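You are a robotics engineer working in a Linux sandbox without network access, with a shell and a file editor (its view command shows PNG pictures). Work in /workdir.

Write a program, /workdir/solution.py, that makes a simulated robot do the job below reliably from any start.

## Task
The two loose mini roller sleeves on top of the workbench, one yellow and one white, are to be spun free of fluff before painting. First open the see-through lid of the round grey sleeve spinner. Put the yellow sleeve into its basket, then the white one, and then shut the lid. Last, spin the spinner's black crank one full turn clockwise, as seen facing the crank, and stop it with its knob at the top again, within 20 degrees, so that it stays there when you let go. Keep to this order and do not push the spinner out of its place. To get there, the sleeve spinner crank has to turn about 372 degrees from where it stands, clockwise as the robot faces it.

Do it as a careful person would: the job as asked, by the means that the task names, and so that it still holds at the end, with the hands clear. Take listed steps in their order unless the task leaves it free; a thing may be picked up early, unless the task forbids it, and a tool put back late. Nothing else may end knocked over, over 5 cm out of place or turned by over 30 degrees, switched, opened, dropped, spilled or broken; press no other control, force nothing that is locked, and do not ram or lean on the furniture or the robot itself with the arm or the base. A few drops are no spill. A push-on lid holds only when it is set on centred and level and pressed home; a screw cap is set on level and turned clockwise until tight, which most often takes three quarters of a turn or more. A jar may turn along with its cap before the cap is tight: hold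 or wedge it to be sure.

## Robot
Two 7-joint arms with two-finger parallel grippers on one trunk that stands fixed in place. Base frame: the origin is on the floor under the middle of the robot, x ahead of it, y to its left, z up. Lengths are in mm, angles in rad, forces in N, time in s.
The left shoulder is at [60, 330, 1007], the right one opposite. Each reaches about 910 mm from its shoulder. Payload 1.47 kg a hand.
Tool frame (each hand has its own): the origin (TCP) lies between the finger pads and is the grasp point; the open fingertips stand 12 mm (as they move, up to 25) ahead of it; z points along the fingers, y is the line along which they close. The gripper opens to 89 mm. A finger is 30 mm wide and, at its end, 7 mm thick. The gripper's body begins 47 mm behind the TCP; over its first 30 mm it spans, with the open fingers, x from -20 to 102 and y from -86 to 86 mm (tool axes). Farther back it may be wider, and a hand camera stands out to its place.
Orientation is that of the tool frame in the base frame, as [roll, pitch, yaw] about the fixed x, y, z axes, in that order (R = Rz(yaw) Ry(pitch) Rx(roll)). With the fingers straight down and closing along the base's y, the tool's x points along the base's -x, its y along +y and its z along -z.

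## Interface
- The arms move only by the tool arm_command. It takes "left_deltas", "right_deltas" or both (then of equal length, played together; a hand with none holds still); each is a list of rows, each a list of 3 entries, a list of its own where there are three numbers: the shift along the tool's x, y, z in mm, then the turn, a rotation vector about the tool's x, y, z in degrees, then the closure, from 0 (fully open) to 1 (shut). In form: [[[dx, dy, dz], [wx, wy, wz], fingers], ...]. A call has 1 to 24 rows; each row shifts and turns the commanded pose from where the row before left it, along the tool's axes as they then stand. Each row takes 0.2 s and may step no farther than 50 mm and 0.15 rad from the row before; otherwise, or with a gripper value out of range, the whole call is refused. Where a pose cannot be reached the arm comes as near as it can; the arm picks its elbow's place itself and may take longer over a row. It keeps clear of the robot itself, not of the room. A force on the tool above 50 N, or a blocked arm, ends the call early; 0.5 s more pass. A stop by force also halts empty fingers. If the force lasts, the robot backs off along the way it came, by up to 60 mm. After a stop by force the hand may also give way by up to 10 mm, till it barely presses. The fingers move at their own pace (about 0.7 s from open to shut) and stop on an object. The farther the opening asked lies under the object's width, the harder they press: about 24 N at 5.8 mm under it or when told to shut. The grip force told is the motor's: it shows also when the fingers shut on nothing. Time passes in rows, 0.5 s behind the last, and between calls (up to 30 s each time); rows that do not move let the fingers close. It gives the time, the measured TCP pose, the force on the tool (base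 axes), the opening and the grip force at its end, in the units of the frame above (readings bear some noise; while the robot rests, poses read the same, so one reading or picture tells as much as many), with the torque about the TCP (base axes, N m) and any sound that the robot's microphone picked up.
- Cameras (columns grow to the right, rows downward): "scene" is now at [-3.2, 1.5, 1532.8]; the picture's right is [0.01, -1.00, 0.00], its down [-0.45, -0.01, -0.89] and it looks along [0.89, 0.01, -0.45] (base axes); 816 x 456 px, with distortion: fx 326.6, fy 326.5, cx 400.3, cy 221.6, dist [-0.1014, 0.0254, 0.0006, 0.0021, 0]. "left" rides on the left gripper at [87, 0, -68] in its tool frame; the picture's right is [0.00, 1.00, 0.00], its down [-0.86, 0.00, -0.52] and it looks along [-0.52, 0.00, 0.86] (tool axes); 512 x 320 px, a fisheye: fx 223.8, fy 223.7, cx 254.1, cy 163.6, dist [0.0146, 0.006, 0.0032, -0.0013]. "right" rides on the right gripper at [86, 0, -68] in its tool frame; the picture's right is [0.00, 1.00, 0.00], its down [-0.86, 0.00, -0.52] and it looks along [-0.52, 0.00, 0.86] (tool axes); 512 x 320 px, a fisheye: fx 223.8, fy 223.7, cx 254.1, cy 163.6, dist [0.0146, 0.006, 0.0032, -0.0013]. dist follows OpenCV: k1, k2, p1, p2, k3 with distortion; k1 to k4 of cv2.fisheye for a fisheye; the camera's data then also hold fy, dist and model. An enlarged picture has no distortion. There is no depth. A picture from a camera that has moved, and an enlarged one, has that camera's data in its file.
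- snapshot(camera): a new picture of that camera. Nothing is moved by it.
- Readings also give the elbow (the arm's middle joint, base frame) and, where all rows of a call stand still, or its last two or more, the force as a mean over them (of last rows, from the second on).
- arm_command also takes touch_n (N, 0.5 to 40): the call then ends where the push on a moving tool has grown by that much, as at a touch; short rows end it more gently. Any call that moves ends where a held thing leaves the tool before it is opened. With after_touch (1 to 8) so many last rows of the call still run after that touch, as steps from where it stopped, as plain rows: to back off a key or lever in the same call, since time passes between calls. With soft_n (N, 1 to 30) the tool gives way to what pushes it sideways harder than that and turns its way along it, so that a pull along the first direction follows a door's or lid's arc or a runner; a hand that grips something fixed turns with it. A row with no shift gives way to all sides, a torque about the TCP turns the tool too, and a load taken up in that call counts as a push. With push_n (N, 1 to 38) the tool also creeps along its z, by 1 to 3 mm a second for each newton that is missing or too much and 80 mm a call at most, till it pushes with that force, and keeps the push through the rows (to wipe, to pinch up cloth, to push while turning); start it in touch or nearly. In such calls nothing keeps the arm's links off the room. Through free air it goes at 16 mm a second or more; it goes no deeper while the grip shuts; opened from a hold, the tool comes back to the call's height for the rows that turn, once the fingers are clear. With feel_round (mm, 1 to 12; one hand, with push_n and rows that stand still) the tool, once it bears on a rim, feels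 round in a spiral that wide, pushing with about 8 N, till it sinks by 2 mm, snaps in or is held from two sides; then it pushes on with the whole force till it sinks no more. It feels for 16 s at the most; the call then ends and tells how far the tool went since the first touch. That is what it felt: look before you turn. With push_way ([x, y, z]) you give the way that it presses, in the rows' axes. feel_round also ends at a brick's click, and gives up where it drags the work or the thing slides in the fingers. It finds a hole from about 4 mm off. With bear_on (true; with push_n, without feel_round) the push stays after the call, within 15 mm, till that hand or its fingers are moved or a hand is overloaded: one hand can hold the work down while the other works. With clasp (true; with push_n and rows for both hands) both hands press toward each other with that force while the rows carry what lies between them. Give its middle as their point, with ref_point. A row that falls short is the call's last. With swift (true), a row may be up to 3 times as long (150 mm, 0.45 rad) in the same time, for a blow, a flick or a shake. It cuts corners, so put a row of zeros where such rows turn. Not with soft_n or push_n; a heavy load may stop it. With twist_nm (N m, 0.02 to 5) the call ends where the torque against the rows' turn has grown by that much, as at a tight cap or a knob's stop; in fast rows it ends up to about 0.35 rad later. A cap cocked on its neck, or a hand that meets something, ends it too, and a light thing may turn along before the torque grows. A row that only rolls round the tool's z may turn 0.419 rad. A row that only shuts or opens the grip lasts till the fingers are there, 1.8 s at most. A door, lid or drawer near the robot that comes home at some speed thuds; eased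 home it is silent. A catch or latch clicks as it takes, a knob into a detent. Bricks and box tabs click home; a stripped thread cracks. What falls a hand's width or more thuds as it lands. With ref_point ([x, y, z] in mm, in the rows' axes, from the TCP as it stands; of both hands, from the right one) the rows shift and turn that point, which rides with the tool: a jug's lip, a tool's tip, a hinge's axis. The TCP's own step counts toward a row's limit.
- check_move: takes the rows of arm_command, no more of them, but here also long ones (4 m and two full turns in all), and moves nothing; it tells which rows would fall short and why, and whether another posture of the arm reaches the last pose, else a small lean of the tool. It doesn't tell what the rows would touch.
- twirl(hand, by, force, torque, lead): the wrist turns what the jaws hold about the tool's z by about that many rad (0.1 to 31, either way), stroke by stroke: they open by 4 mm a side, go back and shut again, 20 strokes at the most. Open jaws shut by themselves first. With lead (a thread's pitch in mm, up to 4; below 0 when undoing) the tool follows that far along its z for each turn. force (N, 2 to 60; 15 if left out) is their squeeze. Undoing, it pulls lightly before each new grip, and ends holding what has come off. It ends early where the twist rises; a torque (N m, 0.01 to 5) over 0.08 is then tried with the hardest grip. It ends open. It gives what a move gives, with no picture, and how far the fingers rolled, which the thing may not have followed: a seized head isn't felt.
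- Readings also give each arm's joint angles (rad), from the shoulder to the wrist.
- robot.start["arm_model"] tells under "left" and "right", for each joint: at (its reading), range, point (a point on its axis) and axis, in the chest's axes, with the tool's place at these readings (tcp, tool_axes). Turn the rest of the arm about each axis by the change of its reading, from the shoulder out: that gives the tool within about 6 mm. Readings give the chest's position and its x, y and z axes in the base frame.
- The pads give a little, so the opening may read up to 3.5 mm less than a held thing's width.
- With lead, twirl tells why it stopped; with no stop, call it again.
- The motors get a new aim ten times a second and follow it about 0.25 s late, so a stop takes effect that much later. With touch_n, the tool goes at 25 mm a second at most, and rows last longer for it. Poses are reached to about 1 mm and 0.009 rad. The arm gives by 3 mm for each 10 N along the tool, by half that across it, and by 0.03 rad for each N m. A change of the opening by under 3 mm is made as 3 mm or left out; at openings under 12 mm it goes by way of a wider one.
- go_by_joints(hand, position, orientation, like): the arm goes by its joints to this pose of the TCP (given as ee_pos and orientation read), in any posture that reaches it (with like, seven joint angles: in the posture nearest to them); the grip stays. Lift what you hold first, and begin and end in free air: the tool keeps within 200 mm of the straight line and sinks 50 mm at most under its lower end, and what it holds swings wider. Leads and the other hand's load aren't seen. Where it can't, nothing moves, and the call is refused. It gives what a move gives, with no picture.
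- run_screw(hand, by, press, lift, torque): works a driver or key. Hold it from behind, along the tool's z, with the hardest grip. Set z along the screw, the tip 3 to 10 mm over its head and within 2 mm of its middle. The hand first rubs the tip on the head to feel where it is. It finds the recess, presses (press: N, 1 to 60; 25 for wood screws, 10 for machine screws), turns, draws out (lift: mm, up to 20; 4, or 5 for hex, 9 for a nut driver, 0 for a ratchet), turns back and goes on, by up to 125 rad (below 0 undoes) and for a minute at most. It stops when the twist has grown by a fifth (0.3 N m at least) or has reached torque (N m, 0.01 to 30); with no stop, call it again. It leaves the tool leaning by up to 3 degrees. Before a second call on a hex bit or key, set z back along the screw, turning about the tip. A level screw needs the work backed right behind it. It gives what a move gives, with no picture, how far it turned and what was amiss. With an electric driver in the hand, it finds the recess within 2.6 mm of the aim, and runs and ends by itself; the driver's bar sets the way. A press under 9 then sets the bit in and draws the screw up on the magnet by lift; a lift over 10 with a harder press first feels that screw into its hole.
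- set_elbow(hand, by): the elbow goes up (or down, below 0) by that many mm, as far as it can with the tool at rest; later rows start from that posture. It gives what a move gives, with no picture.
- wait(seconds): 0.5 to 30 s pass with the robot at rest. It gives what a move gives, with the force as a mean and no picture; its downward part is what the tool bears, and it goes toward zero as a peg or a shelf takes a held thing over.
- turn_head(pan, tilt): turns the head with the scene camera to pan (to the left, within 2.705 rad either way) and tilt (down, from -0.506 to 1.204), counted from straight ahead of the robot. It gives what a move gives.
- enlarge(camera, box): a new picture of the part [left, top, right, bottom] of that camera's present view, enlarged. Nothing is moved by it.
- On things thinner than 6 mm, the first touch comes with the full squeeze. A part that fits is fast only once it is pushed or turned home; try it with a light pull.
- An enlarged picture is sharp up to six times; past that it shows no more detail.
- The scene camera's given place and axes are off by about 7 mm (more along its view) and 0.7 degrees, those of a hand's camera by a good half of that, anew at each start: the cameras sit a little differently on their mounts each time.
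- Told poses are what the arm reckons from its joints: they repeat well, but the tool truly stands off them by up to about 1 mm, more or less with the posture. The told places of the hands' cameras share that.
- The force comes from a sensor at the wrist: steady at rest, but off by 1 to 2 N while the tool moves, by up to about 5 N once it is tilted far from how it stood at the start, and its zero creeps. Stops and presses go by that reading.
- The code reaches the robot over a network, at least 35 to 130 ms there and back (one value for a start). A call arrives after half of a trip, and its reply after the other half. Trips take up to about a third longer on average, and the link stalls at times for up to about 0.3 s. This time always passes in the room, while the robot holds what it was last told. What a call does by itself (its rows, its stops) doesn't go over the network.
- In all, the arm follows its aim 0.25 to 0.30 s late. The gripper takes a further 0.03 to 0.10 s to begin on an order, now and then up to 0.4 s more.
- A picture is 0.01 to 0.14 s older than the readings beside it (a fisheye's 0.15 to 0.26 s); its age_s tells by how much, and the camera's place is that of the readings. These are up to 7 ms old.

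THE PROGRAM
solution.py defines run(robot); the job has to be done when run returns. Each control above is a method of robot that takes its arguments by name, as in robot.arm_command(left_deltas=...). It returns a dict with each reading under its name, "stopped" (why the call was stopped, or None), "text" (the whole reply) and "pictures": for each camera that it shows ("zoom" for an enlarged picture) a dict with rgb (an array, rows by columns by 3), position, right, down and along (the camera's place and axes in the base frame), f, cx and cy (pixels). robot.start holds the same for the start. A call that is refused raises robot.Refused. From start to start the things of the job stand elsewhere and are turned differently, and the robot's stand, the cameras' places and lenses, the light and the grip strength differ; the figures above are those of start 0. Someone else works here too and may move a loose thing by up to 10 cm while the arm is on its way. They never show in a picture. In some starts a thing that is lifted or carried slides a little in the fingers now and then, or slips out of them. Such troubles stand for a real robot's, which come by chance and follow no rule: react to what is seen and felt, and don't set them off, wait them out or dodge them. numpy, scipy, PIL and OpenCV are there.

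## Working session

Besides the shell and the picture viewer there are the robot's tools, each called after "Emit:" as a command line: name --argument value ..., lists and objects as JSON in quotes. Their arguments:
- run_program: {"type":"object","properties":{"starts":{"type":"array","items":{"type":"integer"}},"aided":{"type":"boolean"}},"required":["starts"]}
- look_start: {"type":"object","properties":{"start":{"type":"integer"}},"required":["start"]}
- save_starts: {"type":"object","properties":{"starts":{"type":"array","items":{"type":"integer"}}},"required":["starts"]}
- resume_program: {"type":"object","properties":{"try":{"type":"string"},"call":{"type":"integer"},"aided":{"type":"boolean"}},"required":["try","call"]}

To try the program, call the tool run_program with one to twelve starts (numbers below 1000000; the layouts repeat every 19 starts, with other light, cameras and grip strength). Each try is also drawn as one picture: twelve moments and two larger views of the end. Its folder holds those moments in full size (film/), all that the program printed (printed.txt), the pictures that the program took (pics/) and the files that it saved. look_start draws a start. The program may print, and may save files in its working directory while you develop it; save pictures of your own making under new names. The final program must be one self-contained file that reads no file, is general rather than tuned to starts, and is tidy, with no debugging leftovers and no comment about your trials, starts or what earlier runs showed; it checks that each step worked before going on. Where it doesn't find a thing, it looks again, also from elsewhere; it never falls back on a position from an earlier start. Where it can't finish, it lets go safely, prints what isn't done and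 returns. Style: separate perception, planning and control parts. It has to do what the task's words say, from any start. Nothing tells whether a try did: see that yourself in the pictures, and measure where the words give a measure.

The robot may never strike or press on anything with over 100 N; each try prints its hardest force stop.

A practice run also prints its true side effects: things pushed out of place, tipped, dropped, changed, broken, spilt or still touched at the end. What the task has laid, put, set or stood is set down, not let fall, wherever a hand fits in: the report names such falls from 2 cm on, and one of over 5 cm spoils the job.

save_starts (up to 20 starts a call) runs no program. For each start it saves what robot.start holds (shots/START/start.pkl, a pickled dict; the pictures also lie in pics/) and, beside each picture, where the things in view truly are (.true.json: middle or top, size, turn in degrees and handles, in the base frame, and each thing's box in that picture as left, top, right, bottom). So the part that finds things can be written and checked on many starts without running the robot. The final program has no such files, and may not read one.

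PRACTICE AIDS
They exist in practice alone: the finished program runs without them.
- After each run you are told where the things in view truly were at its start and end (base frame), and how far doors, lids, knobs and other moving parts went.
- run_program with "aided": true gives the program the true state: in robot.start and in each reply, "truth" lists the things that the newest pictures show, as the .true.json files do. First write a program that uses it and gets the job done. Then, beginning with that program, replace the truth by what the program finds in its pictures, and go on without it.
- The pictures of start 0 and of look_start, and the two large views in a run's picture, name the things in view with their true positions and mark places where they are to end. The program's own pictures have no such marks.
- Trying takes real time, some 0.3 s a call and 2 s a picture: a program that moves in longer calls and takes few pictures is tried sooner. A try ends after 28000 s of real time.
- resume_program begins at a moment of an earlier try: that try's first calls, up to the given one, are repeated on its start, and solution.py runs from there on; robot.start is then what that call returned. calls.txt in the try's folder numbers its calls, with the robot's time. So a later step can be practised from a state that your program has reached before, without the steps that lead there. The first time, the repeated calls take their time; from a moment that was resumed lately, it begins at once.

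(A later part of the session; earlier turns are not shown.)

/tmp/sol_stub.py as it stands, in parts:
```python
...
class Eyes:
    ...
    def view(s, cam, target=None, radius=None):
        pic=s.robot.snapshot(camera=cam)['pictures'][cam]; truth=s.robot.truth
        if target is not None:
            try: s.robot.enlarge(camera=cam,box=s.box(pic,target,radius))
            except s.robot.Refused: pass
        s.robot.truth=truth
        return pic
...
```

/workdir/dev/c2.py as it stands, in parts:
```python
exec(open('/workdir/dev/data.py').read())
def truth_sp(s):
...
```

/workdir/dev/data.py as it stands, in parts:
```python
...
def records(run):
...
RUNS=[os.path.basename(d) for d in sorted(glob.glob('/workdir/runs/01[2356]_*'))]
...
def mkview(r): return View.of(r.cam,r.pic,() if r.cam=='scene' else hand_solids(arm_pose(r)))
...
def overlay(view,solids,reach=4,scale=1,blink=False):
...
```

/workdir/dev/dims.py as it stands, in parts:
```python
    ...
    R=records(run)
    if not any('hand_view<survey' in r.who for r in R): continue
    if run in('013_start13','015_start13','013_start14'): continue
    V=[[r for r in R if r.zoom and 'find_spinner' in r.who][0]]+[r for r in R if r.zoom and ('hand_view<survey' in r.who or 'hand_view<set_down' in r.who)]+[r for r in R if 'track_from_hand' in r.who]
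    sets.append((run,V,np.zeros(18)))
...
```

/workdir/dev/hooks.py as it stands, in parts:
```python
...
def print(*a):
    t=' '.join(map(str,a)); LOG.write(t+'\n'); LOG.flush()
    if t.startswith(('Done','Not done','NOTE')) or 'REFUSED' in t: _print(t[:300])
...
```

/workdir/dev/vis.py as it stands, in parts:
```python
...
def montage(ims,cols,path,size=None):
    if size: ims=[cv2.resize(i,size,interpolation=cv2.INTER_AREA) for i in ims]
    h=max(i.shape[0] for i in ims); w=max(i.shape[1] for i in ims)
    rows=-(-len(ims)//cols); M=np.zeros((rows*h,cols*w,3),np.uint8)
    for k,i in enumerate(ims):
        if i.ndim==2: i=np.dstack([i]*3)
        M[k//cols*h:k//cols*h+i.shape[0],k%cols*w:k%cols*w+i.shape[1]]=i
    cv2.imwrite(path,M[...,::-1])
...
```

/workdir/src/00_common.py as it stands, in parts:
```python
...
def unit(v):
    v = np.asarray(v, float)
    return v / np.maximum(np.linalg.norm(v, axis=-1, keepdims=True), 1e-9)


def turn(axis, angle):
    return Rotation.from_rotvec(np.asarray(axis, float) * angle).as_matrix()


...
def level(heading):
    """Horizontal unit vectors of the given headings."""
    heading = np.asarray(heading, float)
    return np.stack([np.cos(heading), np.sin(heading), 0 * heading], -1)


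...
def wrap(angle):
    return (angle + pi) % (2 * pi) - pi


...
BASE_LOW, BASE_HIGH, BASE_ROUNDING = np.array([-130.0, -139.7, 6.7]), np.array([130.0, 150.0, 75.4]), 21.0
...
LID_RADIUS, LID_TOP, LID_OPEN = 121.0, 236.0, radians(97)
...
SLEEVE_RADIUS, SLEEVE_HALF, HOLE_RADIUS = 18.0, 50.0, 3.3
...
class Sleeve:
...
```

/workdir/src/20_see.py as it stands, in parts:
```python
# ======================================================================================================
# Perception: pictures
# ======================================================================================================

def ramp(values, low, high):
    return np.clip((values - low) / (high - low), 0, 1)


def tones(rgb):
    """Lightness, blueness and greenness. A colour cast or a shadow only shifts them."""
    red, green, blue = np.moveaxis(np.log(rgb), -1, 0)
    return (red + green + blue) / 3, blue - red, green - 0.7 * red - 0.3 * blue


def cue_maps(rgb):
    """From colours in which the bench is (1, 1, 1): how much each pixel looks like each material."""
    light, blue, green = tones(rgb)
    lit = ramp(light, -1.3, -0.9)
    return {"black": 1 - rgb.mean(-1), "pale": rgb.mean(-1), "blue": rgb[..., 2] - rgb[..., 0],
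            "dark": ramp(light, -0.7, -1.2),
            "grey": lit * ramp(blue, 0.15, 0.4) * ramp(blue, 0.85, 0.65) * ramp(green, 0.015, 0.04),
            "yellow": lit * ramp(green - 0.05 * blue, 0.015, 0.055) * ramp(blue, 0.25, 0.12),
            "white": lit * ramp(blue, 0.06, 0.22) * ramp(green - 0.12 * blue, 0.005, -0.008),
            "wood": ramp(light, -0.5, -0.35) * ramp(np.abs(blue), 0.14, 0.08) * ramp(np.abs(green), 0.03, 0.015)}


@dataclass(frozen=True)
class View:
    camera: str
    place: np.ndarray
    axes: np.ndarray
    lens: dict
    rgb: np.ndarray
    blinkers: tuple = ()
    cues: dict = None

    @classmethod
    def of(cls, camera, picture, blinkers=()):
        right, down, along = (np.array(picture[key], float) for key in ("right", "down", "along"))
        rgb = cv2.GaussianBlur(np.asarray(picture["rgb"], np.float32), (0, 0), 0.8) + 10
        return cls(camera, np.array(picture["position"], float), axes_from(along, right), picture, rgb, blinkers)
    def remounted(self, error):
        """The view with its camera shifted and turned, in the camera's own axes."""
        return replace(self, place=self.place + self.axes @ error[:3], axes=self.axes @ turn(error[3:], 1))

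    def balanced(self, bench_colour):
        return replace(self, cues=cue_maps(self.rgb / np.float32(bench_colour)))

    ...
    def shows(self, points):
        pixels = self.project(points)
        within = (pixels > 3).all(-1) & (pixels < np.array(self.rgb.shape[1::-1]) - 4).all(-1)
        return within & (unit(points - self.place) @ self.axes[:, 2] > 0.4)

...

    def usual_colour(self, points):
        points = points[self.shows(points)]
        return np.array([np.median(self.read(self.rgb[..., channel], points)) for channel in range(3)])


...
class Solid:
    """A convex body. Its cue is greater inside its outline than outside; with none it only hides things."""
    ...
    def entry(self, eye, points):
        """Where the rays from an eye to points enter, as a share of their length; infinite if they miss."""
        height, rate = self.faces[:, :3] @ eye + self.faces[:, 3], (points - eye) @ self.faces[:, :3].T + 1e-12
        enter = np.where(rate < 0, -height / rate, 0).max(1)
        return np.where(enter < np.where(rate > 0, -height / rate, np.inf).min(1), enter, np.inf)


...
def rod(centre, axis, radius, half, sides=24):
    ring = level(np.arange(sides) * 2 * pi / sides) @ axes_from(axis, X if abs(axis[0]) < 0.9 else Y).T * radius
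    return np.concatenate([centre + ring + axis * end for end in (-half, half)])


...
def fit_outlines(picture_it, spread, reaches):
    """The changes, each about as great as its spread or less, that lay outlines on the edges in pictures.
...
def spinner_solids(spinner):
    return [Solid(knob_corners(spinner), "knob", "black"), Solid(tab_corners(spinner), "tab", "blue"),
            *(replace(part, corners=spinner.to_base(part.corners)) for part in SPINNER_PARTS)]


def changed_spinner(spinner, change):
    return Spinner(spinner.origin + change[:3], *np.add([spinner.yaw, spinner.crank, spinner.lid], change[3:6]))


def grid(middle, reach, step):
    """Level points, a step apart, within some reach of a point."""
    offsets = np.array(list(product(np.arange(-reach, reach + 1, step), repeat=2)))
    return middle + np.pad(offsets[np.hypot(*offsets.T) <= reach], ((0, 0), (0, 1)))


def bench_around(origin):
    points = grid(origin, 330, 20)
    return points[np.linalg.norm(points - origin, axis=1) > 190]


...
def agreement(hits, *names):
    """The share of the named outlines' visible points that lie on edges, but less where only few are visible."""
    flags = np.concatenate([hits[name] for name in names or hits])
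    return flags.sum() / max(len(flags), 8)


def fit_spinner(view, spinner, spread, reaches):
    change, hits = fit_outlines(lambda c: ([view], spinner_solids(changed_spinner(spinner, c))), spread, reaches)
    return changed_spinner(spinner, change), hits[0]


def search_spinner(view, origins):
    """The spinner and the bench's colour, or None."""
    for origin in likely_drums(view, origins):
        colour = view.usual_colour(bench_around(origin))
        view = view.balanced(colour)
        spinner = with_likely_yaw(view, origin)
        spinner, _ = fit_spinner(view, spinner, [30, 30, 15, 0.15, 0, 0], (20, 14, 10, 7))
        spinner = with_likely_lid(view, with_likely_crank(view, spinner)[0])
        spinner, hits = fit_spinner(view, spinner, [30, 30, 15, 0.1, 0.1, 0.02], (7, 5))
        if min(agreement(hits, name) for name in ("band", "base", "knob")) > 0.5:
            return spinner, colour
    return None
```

```bash
cd /workdir && python3 - <<'E'
p='/workdir/src/20_see.py'; s=open(p).read()
s=s.replace('''    def usual_colour(self, points):
        points = points[self.shows(points)]
        return np.array([np.median(self.read(self.rgb[..., channel], points)) for channel in range(3)])
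''','''    def colours(self, points):
        return np.transpose([self.read(self.rgb[..., channel], points[self.shows(points)]) for channel in range(3)])
''')
s=s.replace('''def cue_maps(rgb):''','''def commonest(colours):
    shades = np.transpose(tones(colours)) / [0.25, 0.04, 0.01]
    alike = np.linalg.norm(shades[:, None] - shades, axis=2) < 1
    return np.median(colours[alike[alike.sum(1).argmax()]], axis=0)


def cue_maps(rgb):''')
s=s.replace("colour = view.usual_colour(bench_around(origin))","colour = commonest(view.colours(bench_around(origin)))")
s+='''

# ======================================================================================================
# Perception: the sleeves
# ======================================================================================================

def sleeve_solids(sleeve, colour, eye):
    """A sleeve and the hole in the end of it that faces an eye."""
    end = sleeve.axis * np.sign(sleeve.axis @ (eye - sleeve.centre))
    return [Solid(rod(sleeve.centre, end, SLEEVE_RADIUS, SLEEVE_HALF), "sleeve", colour),
            Solid(rod(sleeve.centre + end * (SLEEVE_HALF + 0.3), end, HOLE_RADIUS, 0.1), "hole", "black")]


def changed_sleeve(sleeve, change):
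    return Sleeve(sleeve.centre + change[:3], turn(change[3:], 1) @ sleeve.axis)


def likely_sleeves(view, cue, feet, count=4):
    """The sleeves, standing or lying on one of the given spots, that fit the view best."""
    axes = np.r_[[Z], level(np.arange(12) * pi / 12)]
    centres = (feet[:, None] + Z * np.where(axes[:, 2:], SLEEVE_HALF, SLEEVE_RADIUS)).reshape(-1, 3)
    axes = np.tile(axes, (len(feet), 1))
    keep = view.shows(centres) & (view.read(view.cues[cue], centres) > 0.3)
    centres, axes = centres[keep], axes[keep]
    sight = unit(centres - view.place)
    beside = unit(np.cross(axes, sight))
    beyond = np.cross(sight, beside) * (SLEEVE_RADIUS * np.abs((axes * sight).sum(1, keepdims=True)) + 8)

    def read(spots):
        points = centres[:, None] + np.array(spots) @ np.stack([axes, beside, beyond], 1)
        return view.read(view.cues[cue], points).mean(1)

    along = np.linspace(-42, 42, 5)
    score = (read(list(product(along, (-11, 0, 11), [0])))
             - read([*product(along, (-27, 27), [0]), *((SLEEVE_HALF * end, aside, end)
                                                       for end, aside in product((-1, 1), (-9, 0, 9)))]))
    best = []
    while len(best) < count and len(score) and score.max() > 0.3:
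        index = np.argmax(score)
        best.append(Sleeve(centres[index], axes[index]))
        print('   cand', centres[index], axes[index], score[index]) if DEBUG else 0
        score[(np.linalg.norm(centres - centres[index], axis=1) < 35) & (axes[:, 2] == axes[index, 2])] = 0
    return best

DEBUG = False

def fit_sleeve(view, cue, sleeve, screens, reaches=(12, 8, 5, 4, 3)):
    """The sleeve, at rest on what it stands or lies on, as it fits the view best."""
    def picture_it(change):
        return [view], sleeve_solids(changed_sleeve(sleeve, change), cue, view.place) + screens

    change, hits = fit_outlines(picture_it, [20, 20, 0, 0, 0, 0 if sleeve.upright else 0.3], reaches)
    return changed_sleeve(sleeve, change), hits[0]
'''
open(p,'w').write(s)
E
cat >> dev/data.py <<'E'
CAMS=['scene','left','right']
SPREAD=np.r_[30,30,30,.1,.2,.02,[4,4,8,.007,.007,.005],[3.5,3.5,4.5,.007,.007,.005]*2]
def calib(run,R=None,verbose=False):
    R=R or records(run)
    r0=[r for r in R if r.cam=='scene' and not r.zoom][0]
    sp,c0=search_spinner(mkview(r0),grid(np.array([0,0,880.]),1200,8))
    V=[[r for r in R if r.zoom and 'find_spinner' in r.who][0]]+[r for r in R if r.zoom and ('hand_view<survey' in r.who)]
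    views=[mkview(r) for r in V]
    col={c:commonest(np.concatenate([v.colours(bench_around(sp.origin)) for v in views if v.camera==c])) for c in CAMS}
    views=[v.balanced(col[v.camera]) for v in views]
    pic=lambda ch:([v.remounted(ch[6+6*CAMS.index(v.camera):][:6]) for v in views],spinner_solids(changed_spinner(sp,ch)))
    ch,hits=fit_outlines(pic,SPREAD,(24,18,12,8,5,3,3)); sp=changed_spinner(sp,ch); T=r0.sp
    if verbose: print(run,(sp.origin-T.origin).round(1),np.degrees([sp.yaw-T.yaw,wrap(sp.crank-T.crank),sp.lid-T.lid]).round(1),[round(float(agreement(h)),2) for h in hits],[c.round() for c in col.values()])
    M=dict(zip(CAMS,ch[6:].reshape(3,6)))
    return sp,(lambda r:mkview(r).remounted(M[r.cam]).balanced(col[r.cam]))
E
cat > dev/c3.py <<'E'
exec(open('/workdir/dev/data.py').read())
for run in RUNS:
    R=records(run)
    if not any('hand_view<survey' in r.who for r in R): continue
    sp,mk=calib(run,R,True)
    for r in R:
        if 'track_from_hand' in r.who and 'set_down' not in r.who:
            T=r.sp; v=mk(r); s0=replace(sp,crank=T.crank+.1,lid=T.lid+.02)
            s,h=fit_spinner(v,s0,[5,5,3,.03,.15,.03],(10,7,4,3))
            print('     ',r.who.split('<')[3],(s.origin-T.origin).round(1),np.degrees([s.yaw-T.yaw,wrap(s.crank-T.crank),s.lid-T.lid]).round(1),round(float(agreement(h)),2),' '.join(f'{k}{v.sum()}/{len(v)}' for k,v in h.items()))
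E
python3 dev/c3.py
```

```text
012_start0 [ 0.1 -0.4 -0.1] [-0.  0. -0.] [1.0, 0.97, 0.9, 0.96, 0.96, 0.92, 0.96] [array([229., 206., 168.], dtype=float32), array([227., 201., 162.], dtype=float32), array([179., 183., 181.], dtype=float32)]
      carry_lid [0.4 1.8 0.1] [0.3 5.7 0.1] 0.81 knob0/0 tab18/20 base43/50 hinge0/0 band22/32 basket0/0
      carry_lid [1.  0.  0.5] [ 0.8  5.7 -0. ] 0.86 knob0/0 tab17/30 base22/23 hinge0/0 band16/16 basket30/30
      stroke [ 4.7  2.  -3.6] [-1.1  4.9  1. ] 0.7 knob20/20 tab11/19 base44/85 hinge0/0 band41/42 basket0/0
      stroke [ 0.5 -0.4  0.1] [-0.   0.3  1.1] 0.92 knob27/27 tab0/0 base73/82 hinge0/0 band0/0 basket0/0
      stroke [ 0.5 -0.5  0.6] [0.1 0.4 1.1] 0.95 knob25/27 tab0/0 base79/82 hinge0/0 band0/0 basket0/0
      stroke [ 4.3  2.1 -0.1] [-0.5  2.7  1.2] 0.86 knob24/24 tab8/10 base58/60 hinge0/19 band47/47 basket0/0
012_start13 [-1.  -0.2  0.6] [-0.1  0.   0. ] [1.0, 0.97, 0.97, 0.94, 0.97, 0.94, 0.95] [array([228., 207., 162.], dtype=float32), array([226., 212., 170.], dtype=float32), array([219., 189., 145.], dtype=float32)]
      carry_lid [-1.   0.3 -1. ] [-0.3  5.7  0.2] 0.98 knob0/0 tab18/18 base58/59 hinge0/0 band51/53 basket0/0
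012_start18 [-0.2  0.2 -0.5] [-0.1  0.1  0. ] [0.99, 0.96, 0.89, 0.98, 0.97, 0.88, 0.95] [array([222., 198., 148.], dtype=float32), array([241., 205., 151.], dtype=float32), array([199., 178., 134.], dtype=float32)]
      carry_lid [-0.3  0.1 -0.2] [0.1 5.7 0.3] 0.94 knob0/0 tab11/13 base74/76 hinge0/0 band59/64 basket0/0
      carry_lid [ 0.7  1.4 -0.4] [0.5 5.7 0. ] 0.98 knob0/0 tab29/30 base24/25 hinge0/0 band18/18 basket34/34
      stroke [ 2.4  3.7 -1.7] [-0.8  3.4  2.7] 0.87 knob18/20 tab12/21 base83/85 hinge6/16 band50/52 basket0/0
      stroke [-0.8  1.4 -1.6] [-0.1  0.   1.1] 0.95 knob24/26 tab0/0 base80/84 hinge0/0 band0/0 basket0/0
      stroke [-0.8  0.5 -0.6] [-0.1 -0.2  1.1] 0.96 knob26/27 tab0/0 base79/82 hinge0/0 band0/0 basket0/0
      stroke [ 0.5  3.8 -2.2] [-0.2  0.5  1.8] 0.82 knob20/21 tab4/14 base64/65 hinge1/20 band48/48 basket0/0
012_start2 [0.8 1.7 0. ] [ 0.2 -0.2 -0. ] [0.99, 0.96, 0.94, 0.94, 0.96, 0.91, 0.97] [array([255., 210., 153.], dtype=float32), array([245., 207., 156.], dtype=float32), array([232., 202., 153.], dtype=float32)]
      carry_lid [-0.1  0.  -3.4] [0.2 5.7 0.1] 0.88 knob0/0 tab12/20 base50/52 hinge0/0 band18/19 basket0/0
      carry_lid [0.8 1.9 0.5] [-0.1  5.7 -0. ] 0.98 knob0/0 tab29/30 base32/33 hinge0/0 band25/25 basket48/49
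      stroke [ 2.3 -4.  -5.6] [-0.3  1.5  1.8] 0.85 knob19/20 tab6/22 base81/85 hinge0/6 band52/53 basket0/0
      stroke [2.2 1.4 1.3] [0.3 0.9 1.1] 0.95 knob25/27 tab0/0 base80/83 hinge0/0 band0/0 basket0/0
      stroke [0.9 2.6 0.6] [0.2 0.  1.1] 0.95 knob24/26 tab0/0 base79/82 hinge0/0 band0/0 basket0/0
      stroke [ 4.8  2.5 -4.8] [ 0.3 -0.8  2.3] 0.81 knob15/20 tab6/17 base75/78 hinge4/19 band47/47 basket0/0
013_start1 [ 0.8 -0.1 -0.3] [-0.   0.2  0. ] [0.99, 0.96, 0.95, 0.95, 0.95, 0.88, 0.94] [array([218., 196., 153.], dtype=float32), array([203., 184., 143.], dtype=float32), array([222., 193., 152.], dtype=float32)]
      carry_lid [ 3.   4.3 -1.9] [0.5 5.7 1.2] 0.79 knob0/0 tab13/21 base43/45 hinge0/0 band21/31 basket0/0
      carry_lid [ 2.   2.5 -0.1] [ 0.5  5.7 -0.1] 0.87 knob0/0 tab24/30 base22/25 hinge0/0 band12/17 basket34/34
      stroke [ 4.5  5.9 -1.2] [-0.3 13.2  1.8] 0.82 knob11/20 tab8/21 base84/86 hinge6/16 band51/53 basket0/0
      stroke [0.2 0.6 0.1] [0.1 0.2 1.1] 0.95 knob24/27 tab0/0 base81/83 hinge0/0 band0/0 basket0/0
      stroke [ 1.2  0.  -0.5] [0.2 0.3 1.1] 0.95 knob25/27 tab0/0 base80/83 hinge0/0 band0/0 basket0/0
      stroke [ 4.1 -0.8 -3.8] [-0.3 -0.   3. ] 0.82 knob20/20 tab6/20 base77/84 hinge6/19 band51/51 basket0/0
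013_start10 [-1.2  0.5  0.3] [ 0.1  0.  -0. ] [0.99, 0.97, 0.95, 0.97, 0.97, 0.88, 0.97] [array([218., 189., 139.], dtype=float32), array([211., 184., 136.], dtype=float32), array([228., 191., 134.], dtype=float32)]
      carry_lid [-2.2  1.5  0.2] [0.2 5.7 0.2] 0.82 knob0/0 tab15/20 base43/46 hinge0/0 band35/47 basket0/0
      carry_lid [-0.9 -0.1  0.2] [ 0.1  5.7 -0.1] 0.86 knob0/0 tab24/30 base19/21 hinge0/0 band9/15 basket32/32
      stroke [ 2.4  0.9 -2.3] [-0.2  1.5  1.9] 0.86 knob19/20 tab8/22 base85/85 hinge4/15 band50/52 basket0/0
      stroke [-0.8  1.3  0.5] [0.3 0.8 1.1] 0.96 knob25/26 tab0/0 base80/83 hinge0/0 band0/0 basket0/0
      stroke [-1.3  0.4 -0.1] [0.2 0.3 1.1] 0.94 knob24/26 tab0/0 base79/83 hinge0/0 band0/0 basket0/0
      stroke [ 3.2 -0.5 -1. ] [ 0.3 -2.2  2.3] 0.85 knob19/20 tab6/17 base78/79 hinge5/20 band47/47 basket0/0
013_start13 [-0.5 -1.2  0. ] [-0.1  0.   0.1] [1.0, 0.97, 0.97, 0.94, 0.98, 0.94, 0.95] [array([228., 207., 162.], dtype=float32), array([226., 211., 170.], dtype=float32), array([219., 189., 145.], dtype=float32)]
      carry_lid [-0.5 -0.5 -0.5] [-0.2  5.7  0.2] 0.96 knob0/0 tab15/18 base58/59 hinge0/0 band52/53 basket0/0
      carry_lid [ 0.1 -2.2  0.7] [-0.3  5.7  0. ] 0.92 knob0/0 tab26/30 base30/32 hinge0/0 band22/27 basket46/46
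      stroke [ 2.4 -4.  -2.4] [-0.1  4.3  0.9] 0.89 knob25/26 tab11/22 base67/70 hinge7/8 band49/53 basket0/0
      stroke [-1.  -4.9 -2.9] [ 0.4 -6.4  0.4] 0.88 knob28/28 tab1/7 base32/33 hinge0/0 band54/62 basket0/0
      stroke [-0.7 -1.4  0.5] [0.  0.5 1.1] 0.96 knob27/27 tab0/0 base80/85 hinge0/0 band0/0 basket0/0
      stroke [-0.6 -1.1  0.5] [0.1 0.6 1.1] 0.96 knob27/27 tab0/0 base80/85 hinge0/0 band0/0 basket0/0
      stroke [ 2.5 -3.5 -3.2] [-0.5  2.2  1.1] 0.84 knob14/21 tab0/0 base77/85 hinge1/14 band53/53 basket0/0
013_start14 [0.6 0.1 1. ] [ 0.   0.1 -0. ] [1.0, 0.97, 0.95, 0.95, 0.97, 0.91, 0.96] [array([246., 212., 180.], dtype=float32), array([227., 204., 164.], dtype=float32), array([199., 214., 224.], dtype=float32)]
      carry_lid [ 0.7  0.5 -0. ] [0.3 5.7 0.1] 0.84 knob0/0 tab18/20 base38/47 hinge0/0 band25/29 basket0/0
      carry_lid [1.7 0.6 0.8] [0.5 5.7 0. ] 0.85 knob0/0 tab17/30 base20/22 hinge0/0 band15/15 basket30/30
013_start3 [-1.3  0.2 -0.2] [-0.   0.1 -0. ] [0.97, 0.97, 0.95, 0.95, 0.97, 0.9, 0.96] [array([248., 214., 163.], dtype=float32), array([231., 205., 156.], dtype=float32), array([171., 183., 180.], dtype=float32)]
      carry_lid [-1.2 -0.   0.5] [-0.2  5.7  0.1] 0.85 knob0/0 tab13/19 base46/48 hinge0/0 band34/42 basket0/0
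      carry_lid [-0.7  0.2 -0.6] [0.1 5.7 0. ] 0.87 knob0/0 tab21/30 base21/23 hinge0/0 band15/17 basket33/33
      stroke [ 3.2  0.1 -0.1] [-1.2 13.8  1.2] 0.78 knob12/20 tab11/21 base67/85 hinge10/16 band53/54 basket0/0
      stroke [-1.   1.  -0.9] [0.1 0.5 1.1] 0.9 knob26/27 tab0/0 base73/83 hinge0/0 band0/0 basket0/0
      stroke [-1.  -0.1 -0.3] [0.1 0.3 1.1] 0.94 knob23/26 tab0/0 base80/83 hinge0/0 band0/0 basket0/0
      stroke [ 1.3 -2.5 -3.2] [-0.2 -0.9  2.9] 0.83 knob17/20 tab6/19 base80/85 hinge7/19 band51/51 basket0/0
013_start7 [-0.8 -1.6  0.6] [-0.1  0.1  0. ] [1.0, 0.96, 0.95, 0.95, 0.97, 0.88, 0.95] [array([241., 204., 150.], dtype=float32), array([182., 190., 182.], dtype=float32), array([222., 236., 226.], dtype=float32)]
      carry_lid [-2.   2.   1.3] [-0.2  5.7  0.1] 0.73 knob0/0 tab8/20 base41/45 hinge0/0 band35/50 basket0/0
      carry_lid [ 0.1 -1.7  0.2] [ 0.   5.7 -0.1] 0.9 knob0/0 tab22/30 base21/23 hinge0/0 band17/17 basket34/34
      stroke [ 2.6  1.8 -3. ] [-0.9 13.2  2. ] 0.68 knob11/20 tab5/21 base56/85 hinge8/15 band52/53 basket0/0
      stroke [-0.8 -1.9 -0.8] [0.  0.6 1.1] 0.9 knob27/27 tab0/0 base72/83 hinge0/0 band0/0 basket0/0
      stroke [-0.8 -1.7  0.4] [0.2 0.9 1.1] 0.88 knob27/27 tab0/0 base70/83 hinge0/0 band0/0 basket0/0
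      stroke [ 1.6 -2.8 -1.1] [-1.4  3.2  0.8] 0.68 knob17/20 tab12/18 base46/85 hinge7/19 band50/51 basket0/0
015_start13 [-0.2 -0.7 -0.1] [-0.  -0.   0.1] [1.0, 0.96, 0.97, 0.95, 0.97, 0.94, 0.96] [array([226., 204., 160.], dtype=float32), array([220., 205., 165.], dtype=float32), array([225., 194., 148.], dtype=float32)]
      carry_lid [-0.8 -0.7 -1.2] [-0.1  5.7  0.2] 0.96 knob0/0 tab16/18 base58/59 hinge0/0 band51/53 basket0/0
      carry_lid [ 0.6 -1.5  0.5] [-0.3  5.7 -0. ] 0.92 knob0/0 tab25/30 base29/32 hinge0/0 band24/27 basket44/44
      stroke [ 1.3 -4.4 -2.4] [-0.4  5.4  1. ] 0.91 knob26/26 tab13/22 base67/70 hinge7/8 band49/53 basket0/0
      stroke [ 2.1 -4.2 -1.9] [-0.2  4.9  1. ] 0.91 knob26/26 tab12/22 base67/70 hinge7/8 band50/53 basket0/0
      stroke [ 1.5 -4.4 -2.3] [-0.4  5.2  1. ] 0.92 knob26/26 tab13/22 base67/70 hinge7/8 band51/53 basket0/0
      stroke [ 1.8 -4.7 -2.2] [-0.   4.5  0.9] 0.89 knob26/26 tab11/22 base67/70 hinge7/8 band48/53 basket0/0
      stroke [ 1.6 -4.2 -2. ] [-0.3  5.3  1. ] 0.89 knob26/26 tab11/22 base67/70 hinge7/8 band48/53 basket0/0
      stroke [-0.4 -5.  -1.4] [-0.2  4.3  1. ] 0.89 knob25/26 tab12/22 base66/70 hinge7/8 band49/53 basket0/0
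      stroke [ 2.  -4.2 -2.5] [-0.5  6.   1. ] 0.9 knob26/26 tab12/22 base67/69 hinge7/8 band49/53 basket0/0
      stroke [ 0.7 -4.9 -2.1] [-0.5  5.2  1. ] 0.9 knob26/26 tab11/22 base67/70 hinge7/8 band50/53 basket0/0
      stroke [ 1.8 -4.2 -2.2] [-0.1  4.5  1. ] 0.91 knob26/26 tab13/22 base67/70 hinge7/8 band50/53 basket0/0
      stroke [ 1.8 -4.3 -2.6] [-0.1  4.8  1. ] 0.9 knob26/26 tab12/22 base68/70 hinge7/8 band48/53 basket0/0
015_start4 [ 0.9  1.7 -0. ] [-0.1  0.1  0. ] [1.0, 0.97, 0.89, 0.95, 0.98, 0.9, 0.96] [array([222., 205., 174.], dtype=float32), array([214., 199., 163.], dtype=float32), array([217., 189., 148.], dtype=float32)]
      carry_lid [ 0.8  2.7 -1.3] [0.2 5.7 0.2] 0.86 knob0/0 tab12/20 base40/42 hinge0/0 band37/41 basket0/0
      carry_lid [0.9 2.3 0.2] [ 0.3  5.7 -0. ] 0.86 knob0/0 tab24/30 base22/24 hinge0/0 band10/17 basket33/33
      stroke [ 2.7  3.2 -4.3] [-0.4  2.8  1.8] 0.92 knob19/20 tab3/12 base84/85 hinge1/2 band33/33 basket0/0
      stroke [ 0.3  1.9 -0.6] [0.  0.2 1.1] 0.96 knob26/26 tab0/0 base78/82 hinge0/0 band0/0 basket0/0
      stroke [ 0.8  1.9 -0.5] [-0.   0.2  1.1] 0.95 knob25/27 tab0/0 base78/81 hinge0/0 band0/0 basket0/0
      stroke [ 2.6 -0.4 -2.4] [-0.1 -0.   2.2] 0.86 knob20/20 tab6/17 base82/84 hinge6/19 band44/44 basket0/0
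015_start5 [-0.3 -0.7  0.6] [ 0.1 -0.  -0. ] [1.0, 0.96, 0.96, 0.96, 0.97, 0.9, 0.96] [array([235., 210., 165.], dtype=float32), array([162., 182., 181.], dtype=float32), array([158., 176., 178.], dtype=float32)]
      carry_lid [-2.2  0.5  0.7] [-0.1  5.7  0. ] 0.82 knob0/0 tab12/20 base41/44 hinge0/0 band33/41 basket0/0
      carry_lid [-0.  -1.2  1.1] [ 0.7  5.7 -0.2] 0.87 knob0/0 tab19/30 base21/23 hinge0/0 band16/16 basket32/32
      stroke [ 3.5 -1.2 -2.5] [-1.4  4.6  1. ] 0.75 knob19/20 tab10/20 base57/86 hinge9/16 band52/53 basket0/0
      stroke [-0.5 -0.4  0. ] [0.3 0.8 1.1] 0.91 knob25/27 tab0/0 base76/84 hinge0/0 band0/0 basket0/0
      stroke [-0.7 -0.1  0.3] [0.3 0.7 1.1] 0.9 knob27/27 tab0/0 base73/84 hinge0/0 band0/0 basket0/0
      stroke [ 2.7 -3.2 -1.4] [-1.   1.3  0.7] 0.85 knob20/20 tab12/18 base74/85 hinge8/19 band49/50 basket0/0
015_start6 [ 0.3 -0.3  0.7] [-0.1  0.  -0. ] [1.0, 0.97, 0.9, 0.96, 0.97, 0.9, 0.96] [array([232., 200., 149.], dtype=float32), array([232., 199., 146.], dtype=float32), array([176., 198., 201.], dtype=float32)]
      carry_lid [ 0.1  0.6 -0.4] [-0.2  5.7  0. ] 0.88 knob0/0 tab16/20 base45/48 hinge0/0 band27/32 basket0/0
      carry_lid [ 0.6 -0.   1.6] [0.7 5.7 0.1] 0.87 knob0/0 tab19/30 base21/23 hinge0/0 band15/15 basket30/30
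      stroke [ 6.1  0.3 -1.6] [-0.5  4.5  1. ] 0.78 knob19/20 tab11/20 base61/85 hinge0/0 band40/42 basket0/0
      stroke [ 0.5 -0.6  0.6] [0.1 0.8 1.1] 0.9 knob25/26 tab0/0 base72/82 hinge0/0 band0/0 basket0/0
      stroke [ 0.3 -0.7  1.1] [-0.1  0.4  1.1] 0.96 knob26/26 tab0/0 base79/83 hinge0/0 band0/0 basket0/0
      stroke [ 2.5 -1.9 -2. ] [-0.2 -0.2  2.1] 0.82 knob15/20 tab5/16 base78/79 hinge5/20 band47/47 basket0/0
015_start8 [-0.1 -0.7 -0.2] [-0.1  0.2 -0. ] [0.99, 0.96, 0.9, 0.96, 0.96, 0.91, 0.97] [array([240., 211., 161.], dtype=float32), array([226., 201., 154.], dtype=float32), array([218., 189., 144.], dtype=float32)]
      carry_lid [-0.9 -0.9 -0.3] [-0.1  5.7  0.1] 0.69 knob0/0 tab10/20 base34/48 hinge0/0 band19/23 basket0/0
      carry_lid [ 1.2 -0.6 -0.4] [-0.1  5.7 -0.1] 0.98 knob0/0 tab29/30 base32/33 hinge0/0 band28/28 basket41/41
      stroke [ 4.3 -1.  -2. ] [-0.4  3.2  3.3] 0.92 knob20/20 tab7/18 base85/85 hinge0/0 band38/40 basket0/0
      stroke [ 0.  -0.2 -0.4] [0.1 0.5 1.1] 0.94 knob23/26 tab0/0 base79/82 hinge0/0 band0/0 basket0/0
      stroke [-0.3 -0.1 -0.4] [-0.   0.2  1.1] 0.95 knob25/27 tab0/0 base79/82 hinge0/0 band0/0 basket0/0
      stroke [ 2.6 -0.3 -2.8] [-0.  -1.2  2. ] 0.84 knob19/20 tab6/16 base77/79 hinge4/20 band46/47 basket0/0
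016_start11 [0.4 0.9 0.5] [ 0.  -0.1  0. ] [0.99, 0.97, 0.91, 0.96, 0.97, 0.89, 0.96] [array([237., 215., 168.], dtype=float32), array([220., 200., 157.], dtype=float32), array([209., 193., 153.], dtype=float32)]
      carry_lid [ 0.9  1.5 -0.9] [0.  5.7 0.2] 0.91 knob0/0 tab13/20 base43/44 hinge0/0 band40/41 basket0/0
      carry_lid [0.7 1.4 0.6] [ 0.2  5.7 -0. ] 0.87 knob0/0 tab23/30 base23/24 hinge0/0 band11/17 basket34/34
      stroke [ 3.2  1.  -2.9] [-0.6  3.2  1.3] 0.86 knob19/20 tab3/13 base79/85 hinge1/6 band34/34 basket0/0
      stroke [0.1 2.3 1.7] [0.1 0.4 1.1] 0.96 knob25/26 tab0/0 base79/82 hinge0/0 band0/0 basket0/0
      stroke [0.7 0.9 0.7] [0.1 0.2 1.1] 0.95 knob25/27 tab0/0 base77/80 hinge0/0 band0/0 basket0/0
      stroke [ 2.7 -1.4 -2.1] [ 0.  -0.4  2.2] 0.84 knob18/20 tab6/18 base82/83 hinge5/19 band44/44 basket0/0
016_start12 [0.2 0.5 0.7] [-0.  0.  0.] [1.0, 0.96, 0.95, 0.96, 0.95, 0.91, 0.94] [array([234., 198., 148.], dtype=float32), array([209., 202., 184.], dtype=float32), array([236., 201., 144.], dtype=float32)]
      carry_lid [-0.7 -2.4 -3.1] [0.1 5.7 4. ] 0.76 knob0/0 tab9/30 base51/52 hinge0/0 band16/18 basket0/0
      carry_lid [0.  0.2 0.2] [-0.2  5.7 -0. ] 0.96 knob0/0 tab27/30 base21/22 hinge0/0 band15/15 basket22/22
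      stroke [ 2.9 -3.7 -4.3] [-0.5  2.7  1.8] 0.87 knob18/20 tab8/21 base84/85 hinge0/5 band50/52 basket0/0
      stroke [ 1.  -0.1 -0.8] [0.1 0.6 1.1] 0.98 knob27/27 tab0/0 base81/83 hinge0/0 band0/0 basket0/0
      stroke [0.7 0.4 0.2] [0.1 0.5 1.1] 0.93 knob27/27 tab0/0 base75/83 hinge0/0 band0/0 basket0/0
      stroke [ 2.9  0.  -1.5] [-0.6  0.8  1.3] 0.81 knob20/20 tab5/18 base72/85 hinge9/19 band49/50 basket0/0
016_start13 [-0.8 -0.8 -0. ] [-0.  -0.1  0.1] [1.0, 0.96, 0.97, 0.95, 0.97, 0.95, 0.97] [array([226., 204., 160.], dtype=float32), array([220., 206., 165.], dtype=float32), array([176., 184., 181.], dtype=float32)]
      carry_lid [-0.5 -0.8 -0.5] [-0.2  5.7  0.1] 0.91 knob0/0 tab12/18 base54/59 hinge0/0 band52/53 basket0/0
      carry_lid [-0.  -1.7  0.4] [ 0.4  5.7 -0.1] 0.95 knob0/0 tab27/30 base30/32 hinge0/0 band25/26 basket44/44
      stroke [ 1.8 -4.1 -2.9] [-0.1  5.4  1.1] 0.86 knob23/27 tab7/22 base69/70 hinge0/0 band45/49 basket0/0
      stroke [-1.1 -0.2 -0.5] [0.  0.4 1.1] 0.96 knob28/28 tab0/0 base75/79 hinge0/0 band0/0 basket0/0
      stroke [-0.3 -0.7  0.3] [0.1 0.6 1.1] 0.96 knob28/28 tab0/0 base75/79 hinge0/0 band0/0 basket0/0
      stroke [ 3.2 -3.7 -2.4] [ 0.  -2.1  1.1] 0.92 knob25/25 tab0/0 base79/81 hinge2/13 band47/48 basket0/0
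      stroke [-0.9 -1.   0.4] [0.  0.6 1.1] 0.95 knob28/28 tab0/0 base74/79 hinge0/0 band0/0 basket0/0
      stroke [ 3.3 -4.2 -3.2] [-0.4  2.7  0.9] 0.92 knob26/26 tab14/21 base70/72 hinge6/15 band112/113 basket0/0
      stroke [ 1.1 -1.4  1.8] [0.1 1.  1.1] 0.96 knob27/27 tab0/0 base81/85 hinge0/0 band0/0 basket0/0
      stroke [ 2.8 -4.5 -3. ] [-0.7  2.5  1.1] 0.89 knob14/21 tab0/0 base83/85 hinge4/14 band51/51 basket0/0
016_start15 [ 0.1 -0.6  0.2] [-0.  0. -0.] [1.0, 0.96, 0.93, 0.95, 0.97, 0.89, 0.97] [array([226., 196., 150.], dtype=float32), array([217., 194., 150.], dtype=float32), array([192., 201., 195.], dtype=float32)]
      carry_lid [-0.4 -0.4 -0.2] [-0.1  5.7  0.1] 0.83 knob0/0 tab14/20 base40/41 hinge0/0 band37/49 basket0/0
      carry_lid [ 0.  -1.2  0.6] [0.5 5.7 0. ] 0.84 knob0/0 tab19/30 base21/23 hinge0/0 band13/16 basket34/34
      stroke [ 4.5 -1.6 -1.3] [-1.3  5.2  1. ] 0.85 knob19/20 tab10/20 base73/86 hinge9/15 band53/53 basket0/0
      stroke [-0.5 -0.5 -0.1] [-0.   0.6  1.1] 0.9 knob27/27 tab0/0 base72/83 hinge0/0 band0/0 basket0/0
      stroke [-0.1 -0.3 -0.3] [0.1 0.3 1.1] 0.97 knob26/26 tab0/0 base80/83 hinge0/0 band0/0 basket0/0
      stroke [ 2.2 -1.8 -1.6] [-0.1 -1.7  2.7] 0.88 knob20/20 tab6/19 base84/84 hinge8/19 band50/50 basket0/0
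016_start9 [-0.1 -0.6 -0.1] [-0.1  0.1 -0. ] [1.0, 0.97, 0.89, 0.97, 0.97, 0.9, 0.97] [array([222., 199., 156.], dtype=float32), array([204., 181., 140.], dtype=float32), array([223., 192., 147.], dtype=float32)]
      carry_lid [ 0.2 -0.2 -1. ] [0.2 5.7 0.2] 0.86 knob0/0 tab13/20 base47/50 hinge0/0 band23/27 basket0/0
      carry_lid [0.9 0.3 0.3] [-0.2  5.7  0.1] 0.97 knob0/0 tab27/30 base30/31 hinge0/0 band25/25 basket42/42
      stroke [ 3.6 -0.6 -3.8] [-0.4  2.4  3.5] 0.92 knob20/20 tab9/21 base85/85 hinge0/0 band38/40 basket0/0
      stroke [-0.3 -0.3 -0.1] [-0.1  0.2  1.1] 0.95 knob25/26 tab0/0 base79/83 hinge0/0 band0/0 basket0/0
      stroke [ 0.1 -0.5 -0.1] [0.  0.4 1.1] 0.95 knob24/26 tab0/0 base79/82 hinge0/0 band0/0 basket0/0
      stroke [ 4.1 -1.4 -1.8] [ 0.  -1.3  2.1] 0.81 knob15/20 tab5/16 base76/79 hinge4/19 band48/48 basket0/0
```

```bash
cd /workdir && python3 - <<'E'
p='/workdir/src/20_see.py'; s=open(p).read()
s=s.replace('''    def colours(self, points):
        return np.transpose([self.read(self.rgb[..., channel], points[self.shows(points)]) for channel in range(3)])
''','''    def colours(self, points):
        return np.transpose([self.read(self.rgb[..., channel], points) for channel in range(3)])
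''')
s=s.replace('''def bench_around(origin):
    points = grid(origin, 330, 20)
    return points[np.linalg.norm(points - origin, axis=1) > 190]
''','''def bench_colour(views, origin):
    """The commonest colour of the bench round a spinner."""
    spinner, colours = Solid(rod(origin + Z * LID_TOP / 2, Z, BASE_HIGH[1], LID_TOP / 2)), []
    for view in views:
        points = grid(origin, 340, 20)
        for screen in (spinner, *view.blinkers):
            points = points[view.shows(points) & np.isinf(screen.entry(view.place, points))]
        colours.append(view.colours(points))
    return commonest(np.concatenate(colours))
''')
s=s.replace("colour = commonest(view.colours(bench_around(origin)))","colour = bench_colour([view], origin)")
open(p,'w').write(s)
p='/workdir/dev/data.py'; s=open(p).read()
s=s.replace("commonest(np.concatenate([v.colours(bench_around(sp.origin)) for v in views if v.camera==c]))","bench_colour([v for v in views if v.camera==c],sp.origin)")
open(p,'w').write(s)
E
cat > dev/c4.py <<'E'
exec(open('/workdir/dev/data.py').read())
ims=[]
for run in ['016_start9','016_start13']:
    R=records(run); sp,mk=calib(run,R,True)
    T=[r for r in R if 'track_from_hand' in r.who and 'set_down' not in r.who]
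    for r in (T[0],T[2],T[-1]): ims.append(overlay(mk(r),spinner_solids(r.sp),scale=1.8))
montage(ims,2,'pics/m.png')
E
python3 dev/c4.py
```

```text
016_start9 [-0.1 -0.6 -0.1] [-0.1  0.1 -0. ] [1.0, 0.97, 0.89, 0.97, 0.97, 0.9, 0.97] [array([222., 199., 156.], dtype=float32), array([204., 181., 139.], dtype=float32), array([223., 192., 147.], dtype=float32)]
016_start13 [-0.8 -0.8 -0. ] [-0.  -0.1  0.1] [1.0, 0.96, 0.97, 0.95, 0.97, 0.95, 0.95] [array([227., 205., 161.], dtype=float32), array([219., 205., 164.], dtype=float32), array([224., 193., 148.], dtype=float32)]
```

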